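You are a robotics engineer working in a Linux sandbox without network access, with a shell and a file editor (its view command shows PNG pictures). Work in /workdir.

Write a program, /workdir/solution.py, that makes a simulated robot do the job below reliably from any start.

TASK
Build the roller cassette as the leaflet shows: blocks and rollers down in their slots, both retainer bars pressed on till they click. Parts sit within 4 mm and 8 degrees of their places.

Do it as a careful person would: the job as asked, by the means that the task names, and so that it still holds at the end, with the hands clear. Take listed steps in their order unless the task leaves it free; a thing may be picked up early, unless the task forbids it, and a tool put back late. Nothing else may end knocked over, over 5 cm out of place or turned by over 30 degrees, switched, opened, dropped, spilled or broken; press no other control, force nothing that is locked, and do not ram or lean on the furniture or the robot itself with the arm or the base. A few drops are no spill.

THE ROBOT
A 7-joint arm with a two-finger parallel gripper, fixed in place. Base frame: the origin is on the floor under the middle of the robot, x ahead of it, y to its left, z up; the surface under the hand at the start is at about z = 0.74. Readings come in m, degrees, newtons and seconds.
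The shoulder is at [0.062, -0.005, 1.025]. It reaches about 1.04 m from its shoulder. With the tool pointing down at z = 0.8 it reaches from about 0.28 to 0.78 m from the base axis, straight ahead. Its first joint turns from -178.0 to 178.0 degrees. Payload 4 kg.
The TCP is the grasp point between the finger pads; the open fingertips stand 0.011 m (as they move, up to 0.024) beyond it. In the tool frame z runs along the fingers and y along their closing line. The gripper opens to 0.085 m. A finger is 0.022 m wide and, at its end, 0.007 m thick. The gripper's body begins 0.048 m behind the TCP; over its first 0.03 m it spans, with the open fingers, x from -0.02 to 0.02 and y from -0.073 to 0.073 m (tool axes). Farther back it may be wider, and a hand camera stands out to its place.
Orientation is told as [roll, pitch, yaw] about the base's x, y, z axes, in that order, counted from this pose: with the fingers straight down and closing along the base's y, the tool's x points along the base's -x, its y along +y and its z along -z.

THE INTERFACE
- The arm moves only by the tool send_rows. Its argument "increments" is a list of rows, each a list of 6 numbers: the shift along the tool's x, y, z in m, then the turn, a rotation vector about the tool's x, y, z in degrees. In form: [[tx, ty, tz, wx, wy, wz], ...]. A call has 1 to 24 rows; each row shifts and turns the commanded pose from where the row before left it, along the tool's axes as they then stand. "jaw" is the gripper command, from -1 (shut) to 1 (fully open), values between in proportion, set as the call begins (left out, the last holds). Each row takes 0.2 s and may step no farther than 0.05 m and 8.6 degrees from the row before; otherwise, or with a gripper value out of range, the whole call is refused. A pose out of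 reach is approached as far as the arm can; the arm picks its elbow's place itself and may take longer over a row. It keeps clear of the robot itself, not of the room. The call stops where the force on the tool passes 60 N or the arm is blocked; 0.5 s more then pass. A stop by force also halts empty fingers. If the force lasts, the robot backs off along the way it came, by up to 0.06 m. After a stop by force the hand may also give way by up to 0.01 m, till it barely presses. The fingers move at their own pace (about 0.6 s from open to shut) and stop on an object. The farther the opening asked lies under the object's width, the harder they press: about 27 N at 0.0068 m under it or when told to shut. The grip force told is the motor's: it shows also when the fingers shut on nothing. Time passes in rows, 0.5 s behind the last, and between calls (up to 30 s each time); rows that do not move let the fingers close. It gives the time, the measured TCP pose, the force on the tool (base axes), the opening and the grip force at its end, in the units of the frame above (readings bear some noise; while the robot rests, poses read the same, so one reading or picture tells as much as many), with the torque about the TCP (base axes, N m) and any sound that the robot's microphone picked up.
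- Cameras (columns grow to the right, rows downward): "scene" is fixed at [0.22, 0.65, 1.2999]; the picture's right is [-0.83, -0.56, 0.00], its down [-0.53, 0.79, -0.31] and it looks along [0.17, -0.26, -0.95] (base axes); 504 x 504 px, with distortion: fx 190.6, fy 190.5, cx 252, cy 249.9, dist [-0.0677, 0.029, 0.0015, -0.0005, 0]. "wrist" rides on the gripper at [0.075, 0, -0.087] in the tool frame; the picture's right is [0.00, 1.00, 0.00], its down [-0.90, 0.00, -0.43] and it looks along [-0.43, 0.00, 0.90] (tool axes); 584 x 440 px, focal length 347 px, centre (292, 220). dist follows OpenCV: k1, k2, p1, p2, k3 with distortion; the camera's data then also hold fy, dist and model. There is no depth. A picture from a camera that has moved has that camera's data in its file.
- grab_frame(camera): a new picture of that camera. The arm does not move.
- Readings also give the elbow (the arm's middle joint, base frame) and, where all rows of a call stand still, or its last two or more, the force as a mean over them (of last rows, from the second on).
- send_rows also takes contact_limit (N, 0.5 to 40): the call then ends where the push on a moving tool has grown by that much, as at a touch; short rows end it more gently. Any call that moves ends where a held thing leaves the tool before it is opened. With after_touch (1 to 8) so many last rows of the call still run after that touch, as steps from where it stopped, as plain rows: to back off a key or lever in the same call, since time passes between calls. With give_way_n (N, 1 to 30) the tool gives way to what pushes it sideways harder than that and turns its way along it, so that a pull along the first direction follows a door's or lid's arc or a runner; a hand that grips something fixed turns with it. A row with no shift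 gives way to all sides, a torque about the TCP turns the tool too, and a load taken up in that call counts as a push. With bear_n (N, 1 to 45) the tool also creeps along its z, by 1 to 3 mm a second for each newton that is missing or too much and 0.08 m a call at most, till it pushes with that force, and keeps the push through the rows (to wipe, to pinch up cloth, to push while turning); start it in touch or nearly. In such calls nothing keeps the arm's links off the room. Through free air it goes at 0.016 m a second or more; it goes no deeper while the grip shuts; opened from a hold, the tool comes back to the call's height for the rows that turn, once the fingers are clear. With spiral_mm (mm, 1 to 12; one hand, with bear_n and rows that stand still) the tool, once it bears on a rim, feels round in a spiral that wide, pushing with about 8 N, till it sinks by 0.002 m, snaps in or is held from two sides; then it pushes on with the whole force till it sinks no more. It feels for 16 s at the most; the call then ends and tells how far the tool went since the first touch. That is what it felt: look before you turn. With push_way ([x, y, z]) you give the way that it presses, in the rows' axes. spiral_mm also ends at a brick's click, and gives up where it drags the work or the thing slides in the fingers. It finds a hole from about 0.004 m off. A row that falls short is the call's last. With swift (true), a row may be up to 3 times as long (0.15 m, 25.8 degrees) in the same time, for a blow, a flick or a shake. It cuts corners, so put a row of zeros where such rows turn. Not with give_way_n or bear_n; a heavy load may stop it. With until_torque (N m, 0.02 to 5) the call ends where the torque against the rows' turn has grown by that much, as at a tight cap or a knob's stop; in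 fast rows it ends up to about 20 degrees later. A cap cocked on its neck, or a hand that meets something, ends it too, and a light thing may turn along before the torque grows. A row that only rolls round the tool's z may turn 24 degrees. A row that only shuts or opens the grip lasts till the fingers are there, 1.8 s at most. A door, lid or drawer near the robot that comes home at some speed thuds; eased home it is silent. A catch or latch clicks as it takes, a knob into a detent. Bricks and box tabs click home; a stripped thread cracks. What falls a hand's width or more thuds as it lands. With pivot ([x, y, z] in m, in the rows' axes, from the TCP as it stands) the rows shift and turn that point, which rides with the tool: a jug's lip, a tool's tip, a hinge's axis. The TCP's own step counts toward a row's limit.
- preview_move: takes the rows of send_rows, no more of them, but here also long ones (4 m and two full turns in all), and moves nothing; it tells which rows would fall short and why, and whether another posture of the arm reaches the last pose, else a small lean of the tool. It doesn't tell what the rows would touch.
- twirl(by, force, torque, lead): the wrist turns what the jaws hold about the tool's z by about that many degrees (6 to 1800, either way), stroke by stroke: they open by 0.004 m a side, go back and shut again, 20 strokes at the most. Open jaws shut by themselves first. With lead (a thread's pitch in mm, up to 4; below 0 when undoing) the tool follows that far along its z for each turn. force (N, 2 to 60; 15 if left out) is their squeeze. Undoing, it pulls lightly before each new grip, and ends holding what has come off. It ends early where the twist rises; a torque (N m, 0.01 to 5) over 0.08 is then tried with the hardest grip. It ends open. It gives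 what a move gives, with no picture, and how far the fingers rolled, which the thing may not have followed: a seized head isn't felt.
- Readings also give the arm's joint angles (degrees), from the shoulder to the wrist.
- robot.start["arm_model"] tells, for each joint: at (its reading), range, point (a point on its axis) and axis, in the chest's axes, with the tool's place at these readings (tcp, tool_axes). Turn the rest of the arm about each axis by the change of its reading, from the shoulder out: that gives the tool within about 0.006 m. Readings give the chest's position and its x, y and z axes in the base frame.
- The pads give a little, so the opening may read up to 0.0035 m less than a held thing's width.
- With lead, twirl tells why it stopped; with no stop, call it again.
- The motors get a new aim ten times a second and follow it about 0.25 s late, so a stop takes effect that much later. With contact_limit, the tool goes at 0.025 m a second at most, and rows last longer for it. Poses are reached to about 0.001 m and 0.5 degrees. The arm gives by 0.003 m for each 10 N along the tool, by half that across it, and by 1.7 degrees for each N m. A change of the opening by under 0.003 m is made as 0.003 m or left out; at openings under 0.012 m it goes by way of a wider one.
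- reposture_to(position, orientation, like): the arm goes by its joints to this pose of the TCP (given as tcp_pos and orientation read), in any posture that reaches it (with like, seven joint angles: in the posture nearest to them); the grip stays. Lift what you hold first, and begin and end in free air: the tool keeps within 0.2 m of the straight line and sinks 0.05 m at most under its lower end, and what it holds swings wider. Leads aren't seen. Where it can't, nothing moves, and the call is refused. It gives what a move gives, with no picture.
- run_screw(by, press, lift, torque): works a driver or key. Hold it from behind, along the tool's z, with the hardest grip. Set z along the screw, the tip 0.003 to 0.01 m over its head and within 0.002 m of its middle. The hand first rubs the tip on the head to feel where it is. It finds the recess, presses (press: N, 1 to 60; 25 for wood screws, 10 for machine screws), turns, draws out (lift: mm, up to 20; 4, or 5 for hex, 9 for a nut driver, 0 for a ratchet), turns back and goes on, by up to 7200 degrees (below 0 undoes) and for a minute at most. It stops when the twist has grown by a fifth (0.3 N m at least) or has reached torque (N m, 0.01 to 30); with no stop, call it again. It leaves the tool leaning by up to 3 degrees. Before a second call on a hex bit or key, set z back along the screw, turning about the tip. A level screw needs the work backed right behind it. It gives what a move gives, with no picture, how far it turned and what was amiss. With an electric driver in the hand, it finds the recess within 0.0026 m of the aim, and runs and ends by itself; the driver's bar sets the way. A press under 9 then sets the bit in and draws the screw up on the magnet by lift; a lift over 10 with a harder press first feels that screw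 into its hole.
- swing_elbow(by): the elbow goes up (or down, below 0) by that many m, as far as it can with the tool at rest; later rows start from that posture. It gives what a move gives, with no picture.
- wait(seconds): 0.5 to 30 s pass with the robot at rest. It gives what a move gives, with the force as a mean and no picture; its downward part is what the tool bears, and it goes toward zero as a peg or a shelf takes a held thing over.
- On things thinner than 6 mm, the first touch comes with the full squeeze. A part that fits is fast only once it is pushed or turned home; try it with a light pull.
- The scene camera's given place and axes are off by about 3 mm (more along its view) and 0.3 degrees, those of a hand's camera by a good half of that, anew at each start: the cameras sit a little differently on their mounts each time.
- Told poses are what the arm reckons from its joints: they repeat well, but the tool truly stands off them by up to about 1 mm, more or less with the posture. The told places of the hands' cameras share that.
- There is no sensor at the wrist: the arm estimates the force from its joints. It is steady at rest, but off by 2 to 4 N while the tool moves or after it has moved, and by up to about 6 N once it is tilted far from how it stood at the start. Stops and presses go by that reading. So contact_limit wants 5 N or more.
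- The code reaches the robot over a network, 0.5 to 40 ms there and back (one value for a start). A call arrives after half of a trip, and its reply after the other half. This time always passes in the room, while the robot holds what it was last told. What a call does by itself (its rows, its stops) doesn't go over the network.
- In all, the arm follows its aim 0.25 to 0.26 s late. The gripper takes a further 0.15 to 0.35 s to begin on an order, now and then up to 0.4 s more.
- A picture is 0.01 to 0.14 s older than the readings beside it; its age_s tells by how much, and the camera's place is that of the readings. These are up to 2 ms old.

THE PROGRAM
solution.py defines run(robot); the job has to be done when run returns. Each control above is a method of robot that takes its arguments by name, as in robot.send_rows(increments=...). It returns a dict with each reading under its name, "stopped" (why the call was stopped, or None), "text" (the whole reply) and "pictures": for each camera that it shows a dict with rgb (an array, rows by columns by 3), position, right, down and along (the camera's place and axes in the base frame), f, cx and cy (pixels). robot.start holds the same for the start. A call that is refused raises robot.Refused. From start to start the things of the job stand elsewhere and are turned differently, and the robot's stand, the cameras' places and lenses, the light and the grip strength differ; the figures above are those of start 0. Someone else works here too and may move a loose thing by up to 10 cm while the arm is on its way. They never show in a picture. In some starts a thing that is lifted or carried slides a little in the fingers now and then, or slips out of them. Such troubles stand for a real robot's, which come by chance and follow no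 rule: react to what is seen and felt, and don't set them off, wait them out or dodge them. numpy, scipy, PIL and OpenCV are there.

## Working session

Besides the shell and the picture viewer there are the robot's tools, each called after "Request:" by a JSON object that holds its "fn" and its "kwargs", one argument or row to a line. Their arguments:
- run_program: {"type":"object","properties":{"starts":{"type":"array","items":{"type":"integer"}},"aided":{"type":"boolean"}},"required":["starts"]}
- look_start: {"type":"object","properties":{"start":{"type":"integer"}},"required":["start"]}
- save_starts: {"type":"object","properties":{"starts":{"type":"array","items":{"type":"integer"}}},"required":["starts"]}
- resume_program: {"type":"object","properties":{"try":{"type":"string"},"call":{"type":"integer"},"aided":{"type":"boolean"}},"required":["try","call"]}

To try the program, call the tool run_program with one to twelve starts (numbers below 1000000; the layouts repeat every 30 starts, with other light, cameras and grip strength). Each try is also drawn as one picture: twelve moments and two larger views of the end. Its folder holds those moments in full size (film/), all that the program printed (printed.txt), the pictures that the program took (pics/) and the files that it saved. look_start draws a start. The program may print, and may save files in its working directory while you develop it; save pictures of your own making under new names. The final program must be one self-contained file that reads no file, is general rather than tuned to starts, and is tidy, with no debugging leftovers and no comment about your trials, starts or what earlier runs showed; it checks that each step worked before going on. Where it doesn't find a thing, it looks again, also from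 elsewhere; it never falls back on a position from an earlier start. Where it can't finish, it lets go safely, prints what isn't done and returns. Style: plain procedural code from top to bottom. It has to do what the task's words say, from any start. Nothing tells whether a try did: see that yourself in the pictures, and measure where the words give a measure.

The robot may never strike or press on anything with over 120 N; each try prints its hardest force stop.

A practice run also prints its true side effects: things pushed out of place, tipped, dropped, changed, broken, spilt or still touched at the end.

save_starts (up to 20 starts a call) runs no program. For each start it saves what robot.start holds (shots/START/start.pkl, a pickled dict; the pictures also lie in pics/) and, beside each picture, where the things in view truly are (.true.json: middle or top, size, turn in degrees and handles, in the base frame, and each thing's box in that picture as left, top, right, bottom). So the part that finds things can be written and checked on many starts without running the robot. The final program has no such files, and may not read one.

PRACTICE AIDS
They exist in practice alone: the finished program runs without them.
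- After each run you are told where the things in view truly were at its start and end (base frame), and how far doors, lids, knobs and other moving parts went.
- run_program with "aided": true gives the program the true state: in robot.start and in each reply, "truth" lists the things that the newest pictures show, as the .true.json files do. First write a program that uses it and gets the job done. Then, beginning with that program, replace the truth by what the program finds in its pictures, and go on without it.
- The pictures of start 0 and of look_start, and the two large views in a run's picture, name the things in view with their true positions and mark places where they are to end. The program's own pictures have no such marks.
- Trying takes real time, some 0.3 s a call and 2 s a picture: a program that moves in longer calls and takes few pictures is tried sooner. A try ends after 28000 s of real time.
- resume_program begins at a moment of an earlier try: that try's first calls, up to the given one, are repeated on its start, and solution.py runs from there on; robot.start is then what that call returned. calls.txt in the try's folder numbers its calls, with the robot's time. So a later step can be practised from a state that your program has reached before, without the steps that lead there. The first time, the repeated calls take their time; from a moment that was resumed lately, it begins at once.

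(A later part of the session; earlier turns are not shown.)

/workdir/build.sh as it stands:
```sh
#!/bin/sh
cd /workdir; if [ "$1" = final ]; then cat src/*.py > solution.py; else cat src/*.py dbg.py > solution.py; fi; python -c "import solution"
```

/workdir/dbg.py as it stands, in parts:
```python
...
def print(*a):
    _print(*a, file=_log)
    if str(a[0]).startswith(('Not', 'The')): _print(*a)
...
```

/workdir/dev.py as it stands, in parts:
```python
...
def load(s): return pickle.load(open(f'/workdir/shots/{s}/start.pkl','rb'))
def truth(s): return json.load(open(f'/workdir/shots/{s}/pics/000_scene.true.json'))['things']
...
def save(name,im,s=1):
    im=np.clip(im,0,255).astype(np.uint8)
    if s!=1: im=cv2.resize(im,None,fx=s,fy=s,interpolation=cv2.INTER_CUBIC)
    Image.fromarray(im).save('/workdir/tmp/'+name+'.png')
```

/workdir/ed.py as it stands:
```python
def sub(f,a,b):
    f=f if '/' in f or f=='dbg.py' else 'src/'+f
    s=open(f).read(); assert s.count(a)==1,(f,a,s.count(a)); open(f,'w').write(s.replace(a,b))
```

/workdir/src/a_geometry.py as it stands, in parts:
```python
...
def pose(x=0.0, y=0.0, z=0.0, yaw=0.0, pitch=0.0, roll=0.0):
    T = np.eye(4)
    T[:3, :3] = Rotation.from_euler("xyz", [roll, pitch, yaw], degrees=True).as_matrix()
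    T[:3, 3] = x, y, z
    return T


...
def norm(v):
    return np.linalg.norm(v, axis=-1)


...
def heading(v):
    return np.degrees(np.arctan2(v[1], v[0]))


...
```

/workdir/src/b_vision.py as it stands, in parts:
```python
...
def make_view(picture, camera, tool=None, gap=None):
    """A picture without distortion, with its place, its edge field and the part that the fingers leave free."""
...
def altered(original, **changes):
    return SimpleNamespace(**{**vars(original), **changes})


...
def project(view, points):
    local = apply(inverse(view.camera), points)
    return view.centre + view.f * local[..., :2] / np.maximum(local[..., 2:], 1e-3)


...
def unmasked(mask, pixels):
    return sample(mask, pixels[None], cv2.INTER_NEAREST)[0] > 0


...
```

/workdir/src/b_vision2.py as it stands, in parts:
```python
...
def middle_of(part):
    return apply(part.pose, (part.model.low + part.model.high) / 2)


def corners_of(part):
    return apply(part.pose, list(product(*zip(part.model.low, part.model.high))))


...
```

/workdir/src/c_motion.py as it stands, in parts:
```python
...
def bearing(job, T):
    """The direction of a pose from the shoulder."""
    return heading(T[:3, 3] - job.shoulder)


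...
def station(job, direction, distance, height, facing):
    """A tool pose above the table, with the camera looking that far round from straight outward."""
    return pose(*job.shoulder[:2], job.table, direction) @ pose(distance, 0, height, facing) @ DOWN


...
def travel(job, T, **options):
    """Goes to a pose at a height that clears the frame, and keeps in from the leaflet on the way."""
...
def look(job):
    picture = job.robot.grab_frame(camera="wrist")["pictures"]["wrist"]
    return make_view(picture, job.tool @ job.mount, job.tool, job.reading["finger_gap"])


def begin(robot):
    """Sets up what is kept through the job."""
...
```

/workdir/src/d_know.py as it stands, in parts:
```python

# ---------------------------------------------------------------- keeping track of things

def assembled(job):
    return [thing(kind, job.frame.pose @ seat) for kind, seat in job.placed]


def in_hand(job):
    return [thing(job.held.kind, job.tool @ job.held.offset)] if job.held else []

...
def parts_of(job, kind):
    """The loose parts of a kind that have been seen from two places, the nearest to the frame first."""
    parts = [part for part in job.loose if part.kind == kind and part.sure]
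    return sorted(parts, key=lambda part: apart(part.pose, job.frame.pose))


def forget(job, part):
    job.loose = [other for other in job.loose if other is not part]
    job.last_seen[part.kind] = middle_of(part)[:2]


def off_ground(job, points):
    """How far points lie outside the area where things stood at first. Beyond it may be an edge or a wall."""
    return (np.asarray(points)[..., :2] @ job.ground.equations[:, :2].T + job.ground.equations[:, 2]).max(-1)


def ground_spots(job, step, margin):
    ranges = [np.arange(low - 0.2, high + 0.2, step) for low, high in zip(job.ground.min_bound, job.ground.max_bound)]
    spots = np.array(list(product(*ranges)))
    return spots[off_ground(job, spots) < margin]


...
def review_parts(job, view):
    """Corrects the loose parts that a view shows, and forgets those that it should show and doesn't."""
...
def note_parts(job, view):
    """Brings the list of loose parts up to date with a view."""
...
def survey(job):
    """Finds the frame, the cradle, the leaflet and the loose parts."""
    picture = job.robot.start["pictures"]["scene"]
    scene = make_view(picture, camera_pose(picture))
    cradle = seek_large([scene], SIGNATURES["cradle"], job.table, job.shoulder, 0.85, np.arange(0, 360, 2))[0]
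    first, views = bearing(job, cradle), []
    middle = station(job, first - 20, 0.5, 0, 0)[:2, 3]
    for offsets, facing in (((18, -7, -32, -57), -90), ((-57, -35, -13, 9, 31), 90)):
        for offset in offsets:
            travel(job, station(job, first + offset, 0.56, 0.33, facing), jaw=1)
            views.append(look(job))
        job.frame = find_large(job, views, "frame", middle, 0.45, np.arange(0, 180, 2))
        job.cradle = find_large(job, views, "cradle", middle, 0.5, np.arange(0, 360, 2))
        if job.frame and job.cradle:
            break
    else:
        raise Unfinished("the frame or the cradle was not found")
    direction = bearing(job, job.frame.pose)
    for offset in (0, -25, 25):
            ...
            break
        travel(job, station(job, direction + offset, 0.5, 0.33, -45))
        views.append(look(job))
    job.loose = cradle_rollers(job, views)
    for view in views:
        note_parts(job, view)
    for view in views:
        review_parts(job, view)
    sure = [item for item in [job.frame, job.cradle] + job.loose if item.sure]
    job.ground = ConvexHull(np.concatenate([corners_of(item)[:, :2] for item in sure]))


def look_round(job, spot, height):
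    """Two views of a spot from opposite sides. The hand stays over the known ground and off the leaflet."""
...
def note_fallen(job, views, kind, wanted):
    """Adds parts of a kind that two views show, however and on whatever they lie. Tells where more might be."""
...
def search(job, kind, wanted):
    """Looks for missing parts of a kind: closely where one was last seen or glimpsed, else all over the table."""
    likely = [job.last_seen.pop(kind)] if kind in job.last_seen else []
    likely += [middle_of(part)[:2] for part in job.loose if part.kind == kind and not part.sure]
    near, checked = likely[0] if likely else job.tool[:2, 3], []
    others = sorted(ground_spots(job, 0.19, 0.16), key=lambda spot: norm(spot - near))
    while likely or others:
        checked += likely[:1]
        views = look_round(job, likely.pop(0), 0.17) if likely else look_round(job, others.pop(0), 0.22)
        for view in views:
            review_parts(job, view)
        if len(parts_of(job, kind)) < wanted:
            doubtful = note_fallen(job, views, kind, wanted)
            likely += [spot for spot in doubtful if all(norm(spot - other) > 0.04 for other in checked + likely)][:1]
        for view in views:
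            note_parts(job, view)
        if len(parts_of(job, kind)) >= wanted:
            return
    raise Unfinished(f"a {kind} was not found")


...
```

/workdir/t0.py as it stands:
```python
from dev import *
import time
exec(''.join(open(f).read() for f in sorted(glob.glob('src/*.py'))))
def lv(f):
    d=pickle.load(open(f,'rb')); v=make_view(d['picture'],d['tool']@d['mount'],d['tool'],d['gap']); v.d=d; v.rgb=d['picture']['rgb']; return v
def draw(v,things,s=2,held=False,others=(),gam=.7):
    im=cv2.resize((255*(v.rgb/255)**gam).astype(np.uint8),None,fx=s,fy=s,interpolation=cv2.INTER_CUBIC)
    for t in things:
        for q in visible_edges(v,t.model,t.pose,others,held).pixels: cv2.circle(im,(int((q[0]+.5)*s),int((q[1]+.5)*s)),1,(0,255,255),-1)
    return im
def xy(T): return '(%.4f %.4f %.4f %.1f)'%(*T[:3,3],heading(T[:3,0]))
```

```bash
cd /workdir && head -60 runs/024_start133/log.txt | cut -c1-200; grep -h UNWIND runs/024*/log.txt | cut -c1-420; for r in 31 33 35 145 121; do grep -o 'dev-\?[0-9]*' runs/024_start$r/log.txt | sed 's/dev//' | sort -n | sed -n '1p;2p;$p' | tr '\n' ' '; echo; done
```

```text
  look v001 find_mount t=0 J [57 15 -0 92 0 73 123] dev-0
calibrate q0.90 [-2.5 -0.5 0.8 0.0 -0.0 -0.1]
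  look v002 survey t=11 J [88 36 -6 52 4 92 88] dev-3
  look v003 survey t=15 J [67 36 2 52 -1 92 90] dev1
  look v004 survey t=19 J [45 36 8 52 -5 92 93] dev4
  look v005 survey t=23 J [23 36 15 53 -9 92 95] dev7
    NEW low block (0.3596 0.1718 0.7385 y157.1) up1.0 q0.47
    NEW tall block (0.5391 0.2908 0.7385 y-13.6) up1.0 q0.52
    NEW retainer bar (0.5593 0.4089 0.7385 y86.4) up1.0 q0.61
    NEW low block (0.4411 0.0938 0.7385 y141.7) up1.0 q0.51
    NEW tall block (0.5851 0.0752 0.7385 y139.9) up1.0 q0.54
    NEW tall block (0.6455 0.2839 0.7385 y158.0) up1.0 q0.59
    NEW tall block (0.4648 0.1509 0.7385 y33.1) up1.0 q0.52
    NEW retainer bar (0.6815 0.2138 0.7385 y86.2) up1.0 q0.49
    NEW low block (0.5874 -0.0092 0.7385 y38.7) up1.0 q0.52
   frame (0.3628 0.3420 0.7385 y55.2) inf
   cradle (0.2219 0.5173 0.7385 y-33.0) inf
   leaflet (0.5717 0.5431 0.7385 y-50.4) inf
   rubber roller (0.2445 0.5521 0.7685 y-33.0) 0.25
   rubber roller (0.1900 0.4682 0.7685 y-33.0) 0.25
   metal roller (0.2172 0.5101 0.7685 y-33.0) 0.25
   metal roller (0.1627 0.4263 0.7685 y-33.0) 0.25
   adhesive roll (0.2772 0.6024 0.7685 y-33.0) 0.25
   low block (0.3602 0.1716 0.7386 y156.3) 0.46
   tall block (0.5398 0.2908 0.7385 y-13.0) 0.44
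   retainer bar (0.5606 0.4067 0.7385 y84.9) 0.43
   low block (0.4412 0.0935 0.7385 y141.6) 0.45
   tall block (0.5854 0.0748 0.7385 y140.4) 0.43
   tall block (0.6459 0.2838 0.7385 y158.4) 0.41
   tall block (0.4648 0.1510 0.7385 y33.7) 0.42
   retainer bar (0.6820 0.2131 0.7385 y87.0) 0.42
   low block (0.5874 -0.0092 0.7385 y38.7) 0.47
 SEARCH low block 4 3
  look v006 look_round t=47 J [21 42 13 61 -9 78 96] dev6
  look v007 look_round t=55 J [38 49 54 62 -38 85 -67] dev23
    note_fallen 15.0s
  look v008 look_round t=78 J [65 28 62 102 -26 67 -62] dev43
  look v009 look_round t=86 J [35 19 17 101 -6 61 97] dev13
    note_fallen 22.1s
  look v010 look_round t=116 J [38 43 16 54 -11 84 90] dev7
  look v011 look_round t=124 J [53 50 56 55 -39 91 -75] dev21
    note_fallen 27.8s
  look v012 look_round t=159 J [37 47 73 74 -44 89 -114] dev34
  look v013 look_round t=167 J [20 34 31 74 -17 76 46] dev17
    note_fallen 17.6s
  look v014 look_round t=192 J [25 43 19 46 -13 93 69] dev7
  look v015 look_round t=200 J [37 48 55 46 -38 99 -100] dev19
    note_fallen 12.3s
    NEW low block (0.8450 0.0134 0.7385 y79.6) up1.0 q0.52
  look v016 look_round t=222 J [69 37 48 82 -28 74 -67] dev27
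  look v017 look_round t=230 J [44 31 4 80 -2 68 92] dev2
    note_fallen 74.4s
  look v018 look_round t=264 J [21 10 -5 96 1 73 154] dev-4
  look v019 look_round t=272 J [38 10 16 97 -3 73 -22] dev13
    note_fallen 58.1s
  look v020 look_round t=308 J [32 43 -1 40 1 97 64] dev-1
  look v021 look_round t=316 J [43 44 34 41 -23 99 -105] dev11
    note_fallen 48.1s
  look v022 look_round t=351 J [66 9 24 106 -4 66 -72] dev21
  look v023 look_round t=359 J [49 9 4 105 -0 66 104] dev3
 UNWIND [123 -43 79 88 43 99 140] [-7 15 -3 84 0 80 90] time_s: 12.6 | tcp_pos: [0.4788, -0.0342, 1.068] | orientation: [-0.1, 0.2, -94.7] | contact_force: [0.1, -0.4, 0.8] | torque: [0.11, 0.01, -0.04] | finger_gap: 0.0852 | grip_force: 0.1 | joint angles: [-7.0, 15.3, -2.7, 84.4, 0.5, 80.3, 89.7] | elbow: [0.1701, -0.0189, 1.431] | chest position: [0.0, -0.0, 1.0248] | chest axes: [[1.0, 0.0, 0.0], [0.0, 1.0, 0.0],
 UNWIND [126 -44 80 96 43 93 132] [3 15 1 84 -0 80 91] time_s: 12.5 | tcp_pos: [0.4798, 0.0143, 1.0686] | orientation: [0.0, -0.1, -87.8] | contact_force: [-2.0, 0.8, 1.5] | torque: [-0.12, -0.19, -0.03] | finger_gap: 0.085 | grip_force: 0.0 | joint angles: [2.9, 15.2, 1.4, 84.5, -0.3, 80.4, 90.7] | elbow: [0.17, -0.0001, 1.431] | chest position: [0.0001, 0.0001, 1.0247] | chest axes: [[1.0, 0.0, 0.0], [0.0, 1.0, 0.0
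-13 -13 127 
-14 -13 124 
-13 -13 14 
-4 -3 25 
-11 -5 42 
```

```bash
cd /workdir && cat m3.py | head -30; python -c "
from dev import *
print([t['centre'] for t in truth(13) if 'low' in t['name']])"; grep -n "GONE\|NEW\|FALLEN" runs/024_start133/log.txt | tail -n +10 | head; python m3.py 024_start133/5r 024_start133/14r 024_start133/15r 024_start133/20r 024_start133/21r 024_start133/6r
```

```text
from t0 import *
import sys
# args: run/N[r][z]  (r = raw, z = zoom on fingers)
ims=[]
for a in sys.argv[1:]:
    d,n=a.split('/'); raw='r' in n; z='z' in n; k=int(n.strip('rz'))
    v=lv(f'runs/{d}/v{k:03d}.pkl'); th=[thing(k,T) for k,T in v.d['things']]
    h=v.d['held']
    if z:
        im=draw(v,[] if raw or not h else [thing(h['kind'],v.tool@h['offset'])],s=3,held=True)[3*205:3*205+440,3*292-292:3*292+292].copy()
    else: im=draw(v,[] if raw else th+([thing(h['kind'],v.tool@h['offset'])] if h else []),s=1)
    cv2.putText(im,a+' '+v.d['tag'],(5,20),0,.6,(255,255,255),2); ims.append(im)
if len(ims)==1: save('m',ims[0],2)
else:
    while len(ims)%2: ims.append(ims[0]*0)
    save('m',np.vstack([np.hstack(ims[i:i+2]) for i in range(0,len(ims),2)]))
[[0.846, 0.011, 0.747], [0.441, 0.093, 0.747], [0.36, 0.171, 0.747], [0.587, -0.011, 0.747]]
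49:    NEW low block (0.8450 0.0134 0.7385 y79.6) up1.0 q0.52
```

View /workdir/tmp/m.png

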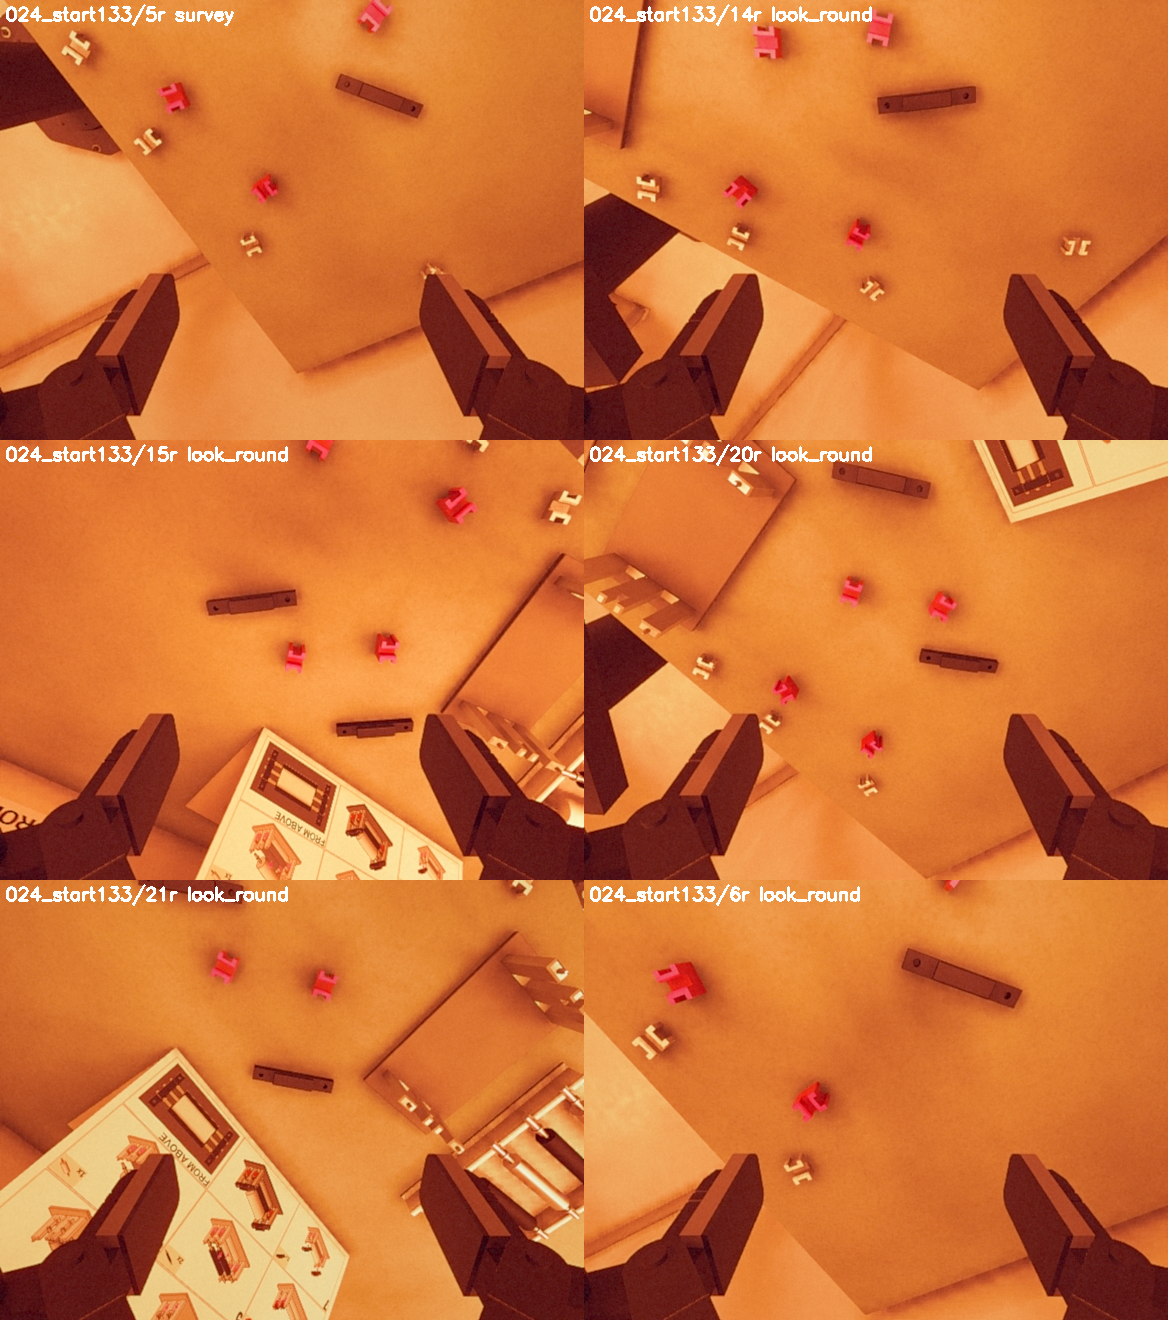

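```bash
cd /workdir && cat > t38.py <<'E'
from t0 import *
class R: pass
L=[]
for s in range(30):
    r=R(); r.start=load(s); job=begin(r)
    tr=truth(s)
    seen={}
    for k in [s]+[int(p.split('/')[1]) for p in glob.glob('shots/*/start.pkl') if int(p.split('/')[1])%30==s]:
        t2=[t for t in truth(k) if norm(t['centre'][:2])<1]
        if len(t2)>len(tr): tr=t2
    C=pose(*np.mean([t['centre'] for t in tr if 'roll' in t['name']],0))
    P=np.array([t['centre'] for t in tr if 'block' in t['name'] or 'bar' in t['name']])
    L.append((job,bearing(job,C),P))
v0=make_view(r.start['pictures']['wrist'],job.tool@job.mount,job.tool,.085)
free=cv2.erode(v0.free,np.ones((31,31),np.uint8))
def count(job,first,P,st):
    n=np.zeros(len(P),int)
    for off,rad,h,f in st:
        T=station(job,first+off,rad,h,f); v=altered(v0,camera=T@job.mount)
        n+=unmasked(free,project(v,P))&(norm(P[:,:2]-v.camera[:2,3])<v.camera[2,3]-job.table)
    return n
A=[(o,.56,.33,-90) for o in (18,-7,-32,-57)]
rng=np.random.default_rng(0)
for name,st in dict(A=A,B=A+[(-57,.56,.33,-45)],C=A+[(-45,.56,.33,-45),(-57,.5,.33,-100)],D=[(o,.56,.33,-90) for o in (18,-7,-25,-42,-57)]+[(-52,.56,.33,-45)],
   E=A+[(-57,.56,.33,-50),(-40,.56,.33,-50)],F=A+[(-57,.56,.33,-50),(-44,.5,.33,-70),(-20,.56,.33,-50)]).items():
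    n=np.concatenate([count(j,f,P,st) for j,f,P in L])
    m=np.concatenate([count(j,f,P+np.c_[rng.normal(0,.03,(len(P),2)),np.zeros(len(P))],st) for j,f,P in L*10])
    print(name,np.bincount(n),np.bincount(m)[:3])
Z=np.array([[heading(p-j.shoulder)-f,norm(p[:2]-j.shoulder[:2])] for j,f,P in L for p in P]); print(Z.min(0),Z.max(0))
im=np.zeros((500,800,3),np.uint8)
for a,r in Z: cv2.circle(im,(int(100-a*7),int(r*1000-350+50)),3,(255,255,255),-1)
save('m',im)
E
python t38.py | head
```

```text
A [  4 116 179   1] [  44 1237 1697]
B [  0  27 165 108] [   4  297 1707]
C [  0  20  61  99 120] [  4 205 653]
D [  2   6  62 155  75] [ 13  86 670]
E [  0  16  53 126 105] [  1 174 565]
F [  0   5  27 102 130  36] [  0  80 283]
[-91.42600957   0.30182447] [-2.55139836  0.79157122]
```

```bash
cd /workdir && cat > e1.py <<'E'
from ed import sub
sub('d_know.py','''    for offsets, facing in (((18, -7, -32, -57), -90), ((-57, -35, -13, 9, 31), 90)):
        for offset in offsets:
            travel(job, station(job, first + offset, 0.56, 0.33, facing), jaw=1)
''','''    for sweep in SWEEPS:
        for offset, facing in sweep:
            travel(job, station(job, first + offset, 0.56, 0.33, facing), jaw=1)
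''')
sub('d_know.py','''# ---------------------------------------------------------------- keeping track of things

''','''# ---------------------------------------------------------------- keeping track of things

# Where the table is looked over from: how far round from the cradle the hand stands, and how its camera faces.
SWEEPS = ([(18, -90), (-7, -90), (-32, -90), (-57, -90), (-57, -50), (-42, -60), (-20, -50)],
          [(-57, 90), (-35, 90), (-13, 90), (9, 90), (31, 90)])


''')
sub('d_know.py','''    sure = [item for item in [job.frame, job.cradle] + job.loose if item.sure]
    job.ground = ConvexHull(np.concatenate([corners_of(item)[:, :2] for item in sure]))
''','''    mark_ground(job)
    for kind, wanted in (("low block", 4), ("tall block", 4), ("retainer bar", 2)):
        if len(parts_of(job, kind)) < wanted:
            search(job, kind, wanted)
            mark_ground(job)
''')
sub('d_know.py','''def off_ground(job, points):''','''def mark_ground(job):
    sure = [item for item in [job.frame, job.cradle] + job.loose if item.sure]
    job.ground = ConvexHull(np.concatenate([corners_of(item)[:, :2] for item in sure]))


def off_ground(job, points):''')
sub('d_know.py','''    likely = [job.last_seen.pop(kind)] if kind in job.last_seen else []
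    likely += [middle_of(part)[:2] for part in job.loose if part.kind == kind and not part.sure]
    near, checked = likely[0] if likely else job.tool[:2, 3], []
    others = sorted(ground_spots(job, 0.19, 0.16), key=lambda spot: norm(spot - near))
    while likely or others:
        checked += likely[:1]
        views = look_round(job, likely.pop(0), 0.17) if likely else look_round(job, others.pop(0), 0.22)
        for view in views:
            review_parts(job, view)
        if len(parts_of(job, kind)) < wanted:
            doubtful = note_fallen(job, views, kind, wanted)
            likely += [spot for spot in doubtful if all(norm(spot - other) > 0.04 for other in checked + likely)][:1]
        for view in views:
            note_parts(job, view)
        if len(parts_of(job, kind)) >= wanted:
            return
''','''    likely = [job.last_seen.pop(kind)] if kind in job.last_seen else []
    likely += glimpses(job, kind)
    near, checked = likely[0] if likely else job.tool[:2, 3], []
    others = sorted(ground_spots(job, 0.19, 0.16), key=lambda spot: norm(spot - near))
    while likely or others:
        checked += likely[:1]
        views = look_round(job, likely.pop(0), 0.17) if likely else look_round(job, others.pop(0), 0.22)
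        for view in views:
            review_parts(job, view)
        doubtful = note_fallen(job, views, kind, wanted) if len(parts_of(job, kind)) < wanted else []
        for view in views:
            note_parts(job, view)
        if len(parts_of(job, kind)) >= wanted:
            return
        for spots in (glimpses(job, kind), doubtful):
            likely += [spot for spot in spots if all(norm(spot - other) > 0.04 for other in checked + likely)][:1]
''')
sub('d_know.py','''def forget(job, part):''','''def glimpses(job, kind):
    """Where parts of a kind seemed to lie, seen from one place only."""
    return [middle_of(part)[:2] for part in job.loose if part.kind == kind and not part.sure]


def forget(job, part):''')
E
python e1.py; ./build.sh; rm -f log.txt; grep -h -c "look.*survey" runs/024*/log.txt | tr '\n' ' '; for r in 31 33 35 145 121; do grep -c "TAKE FAILED\|INSERT FAILED\|DROPPED\|SEARCH [a-z]* [a-z]* \|sits=0" runs/024_start$r/log.txt; done; grep -h "TAKE FAILED\|INSERT FAILED\|DROPPED\|SEARCH [a-z]* [a-z]* \|sits=0" runs/024_start{31,33,35,145,121}/log.txt | cut -c1-150 | head -20
```

```text
4 4 4 4 4 4 3
1
2
2
1
 SEARCH low block 4 3
 TAKE FAILED
 SEARCH tall block 3 2
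 SEARCH low block 4 3
 TAKE FAILED
 SEARCH low block 1 0
    DROPPED in move take (0.6151 0.2209 0.8183 y88.6) gap0.0 None stopped in row 4: the held thing left the tool; the commanded pose is now the me
 SEARCH low block 2 1
 SEARCH low block 4 3
```

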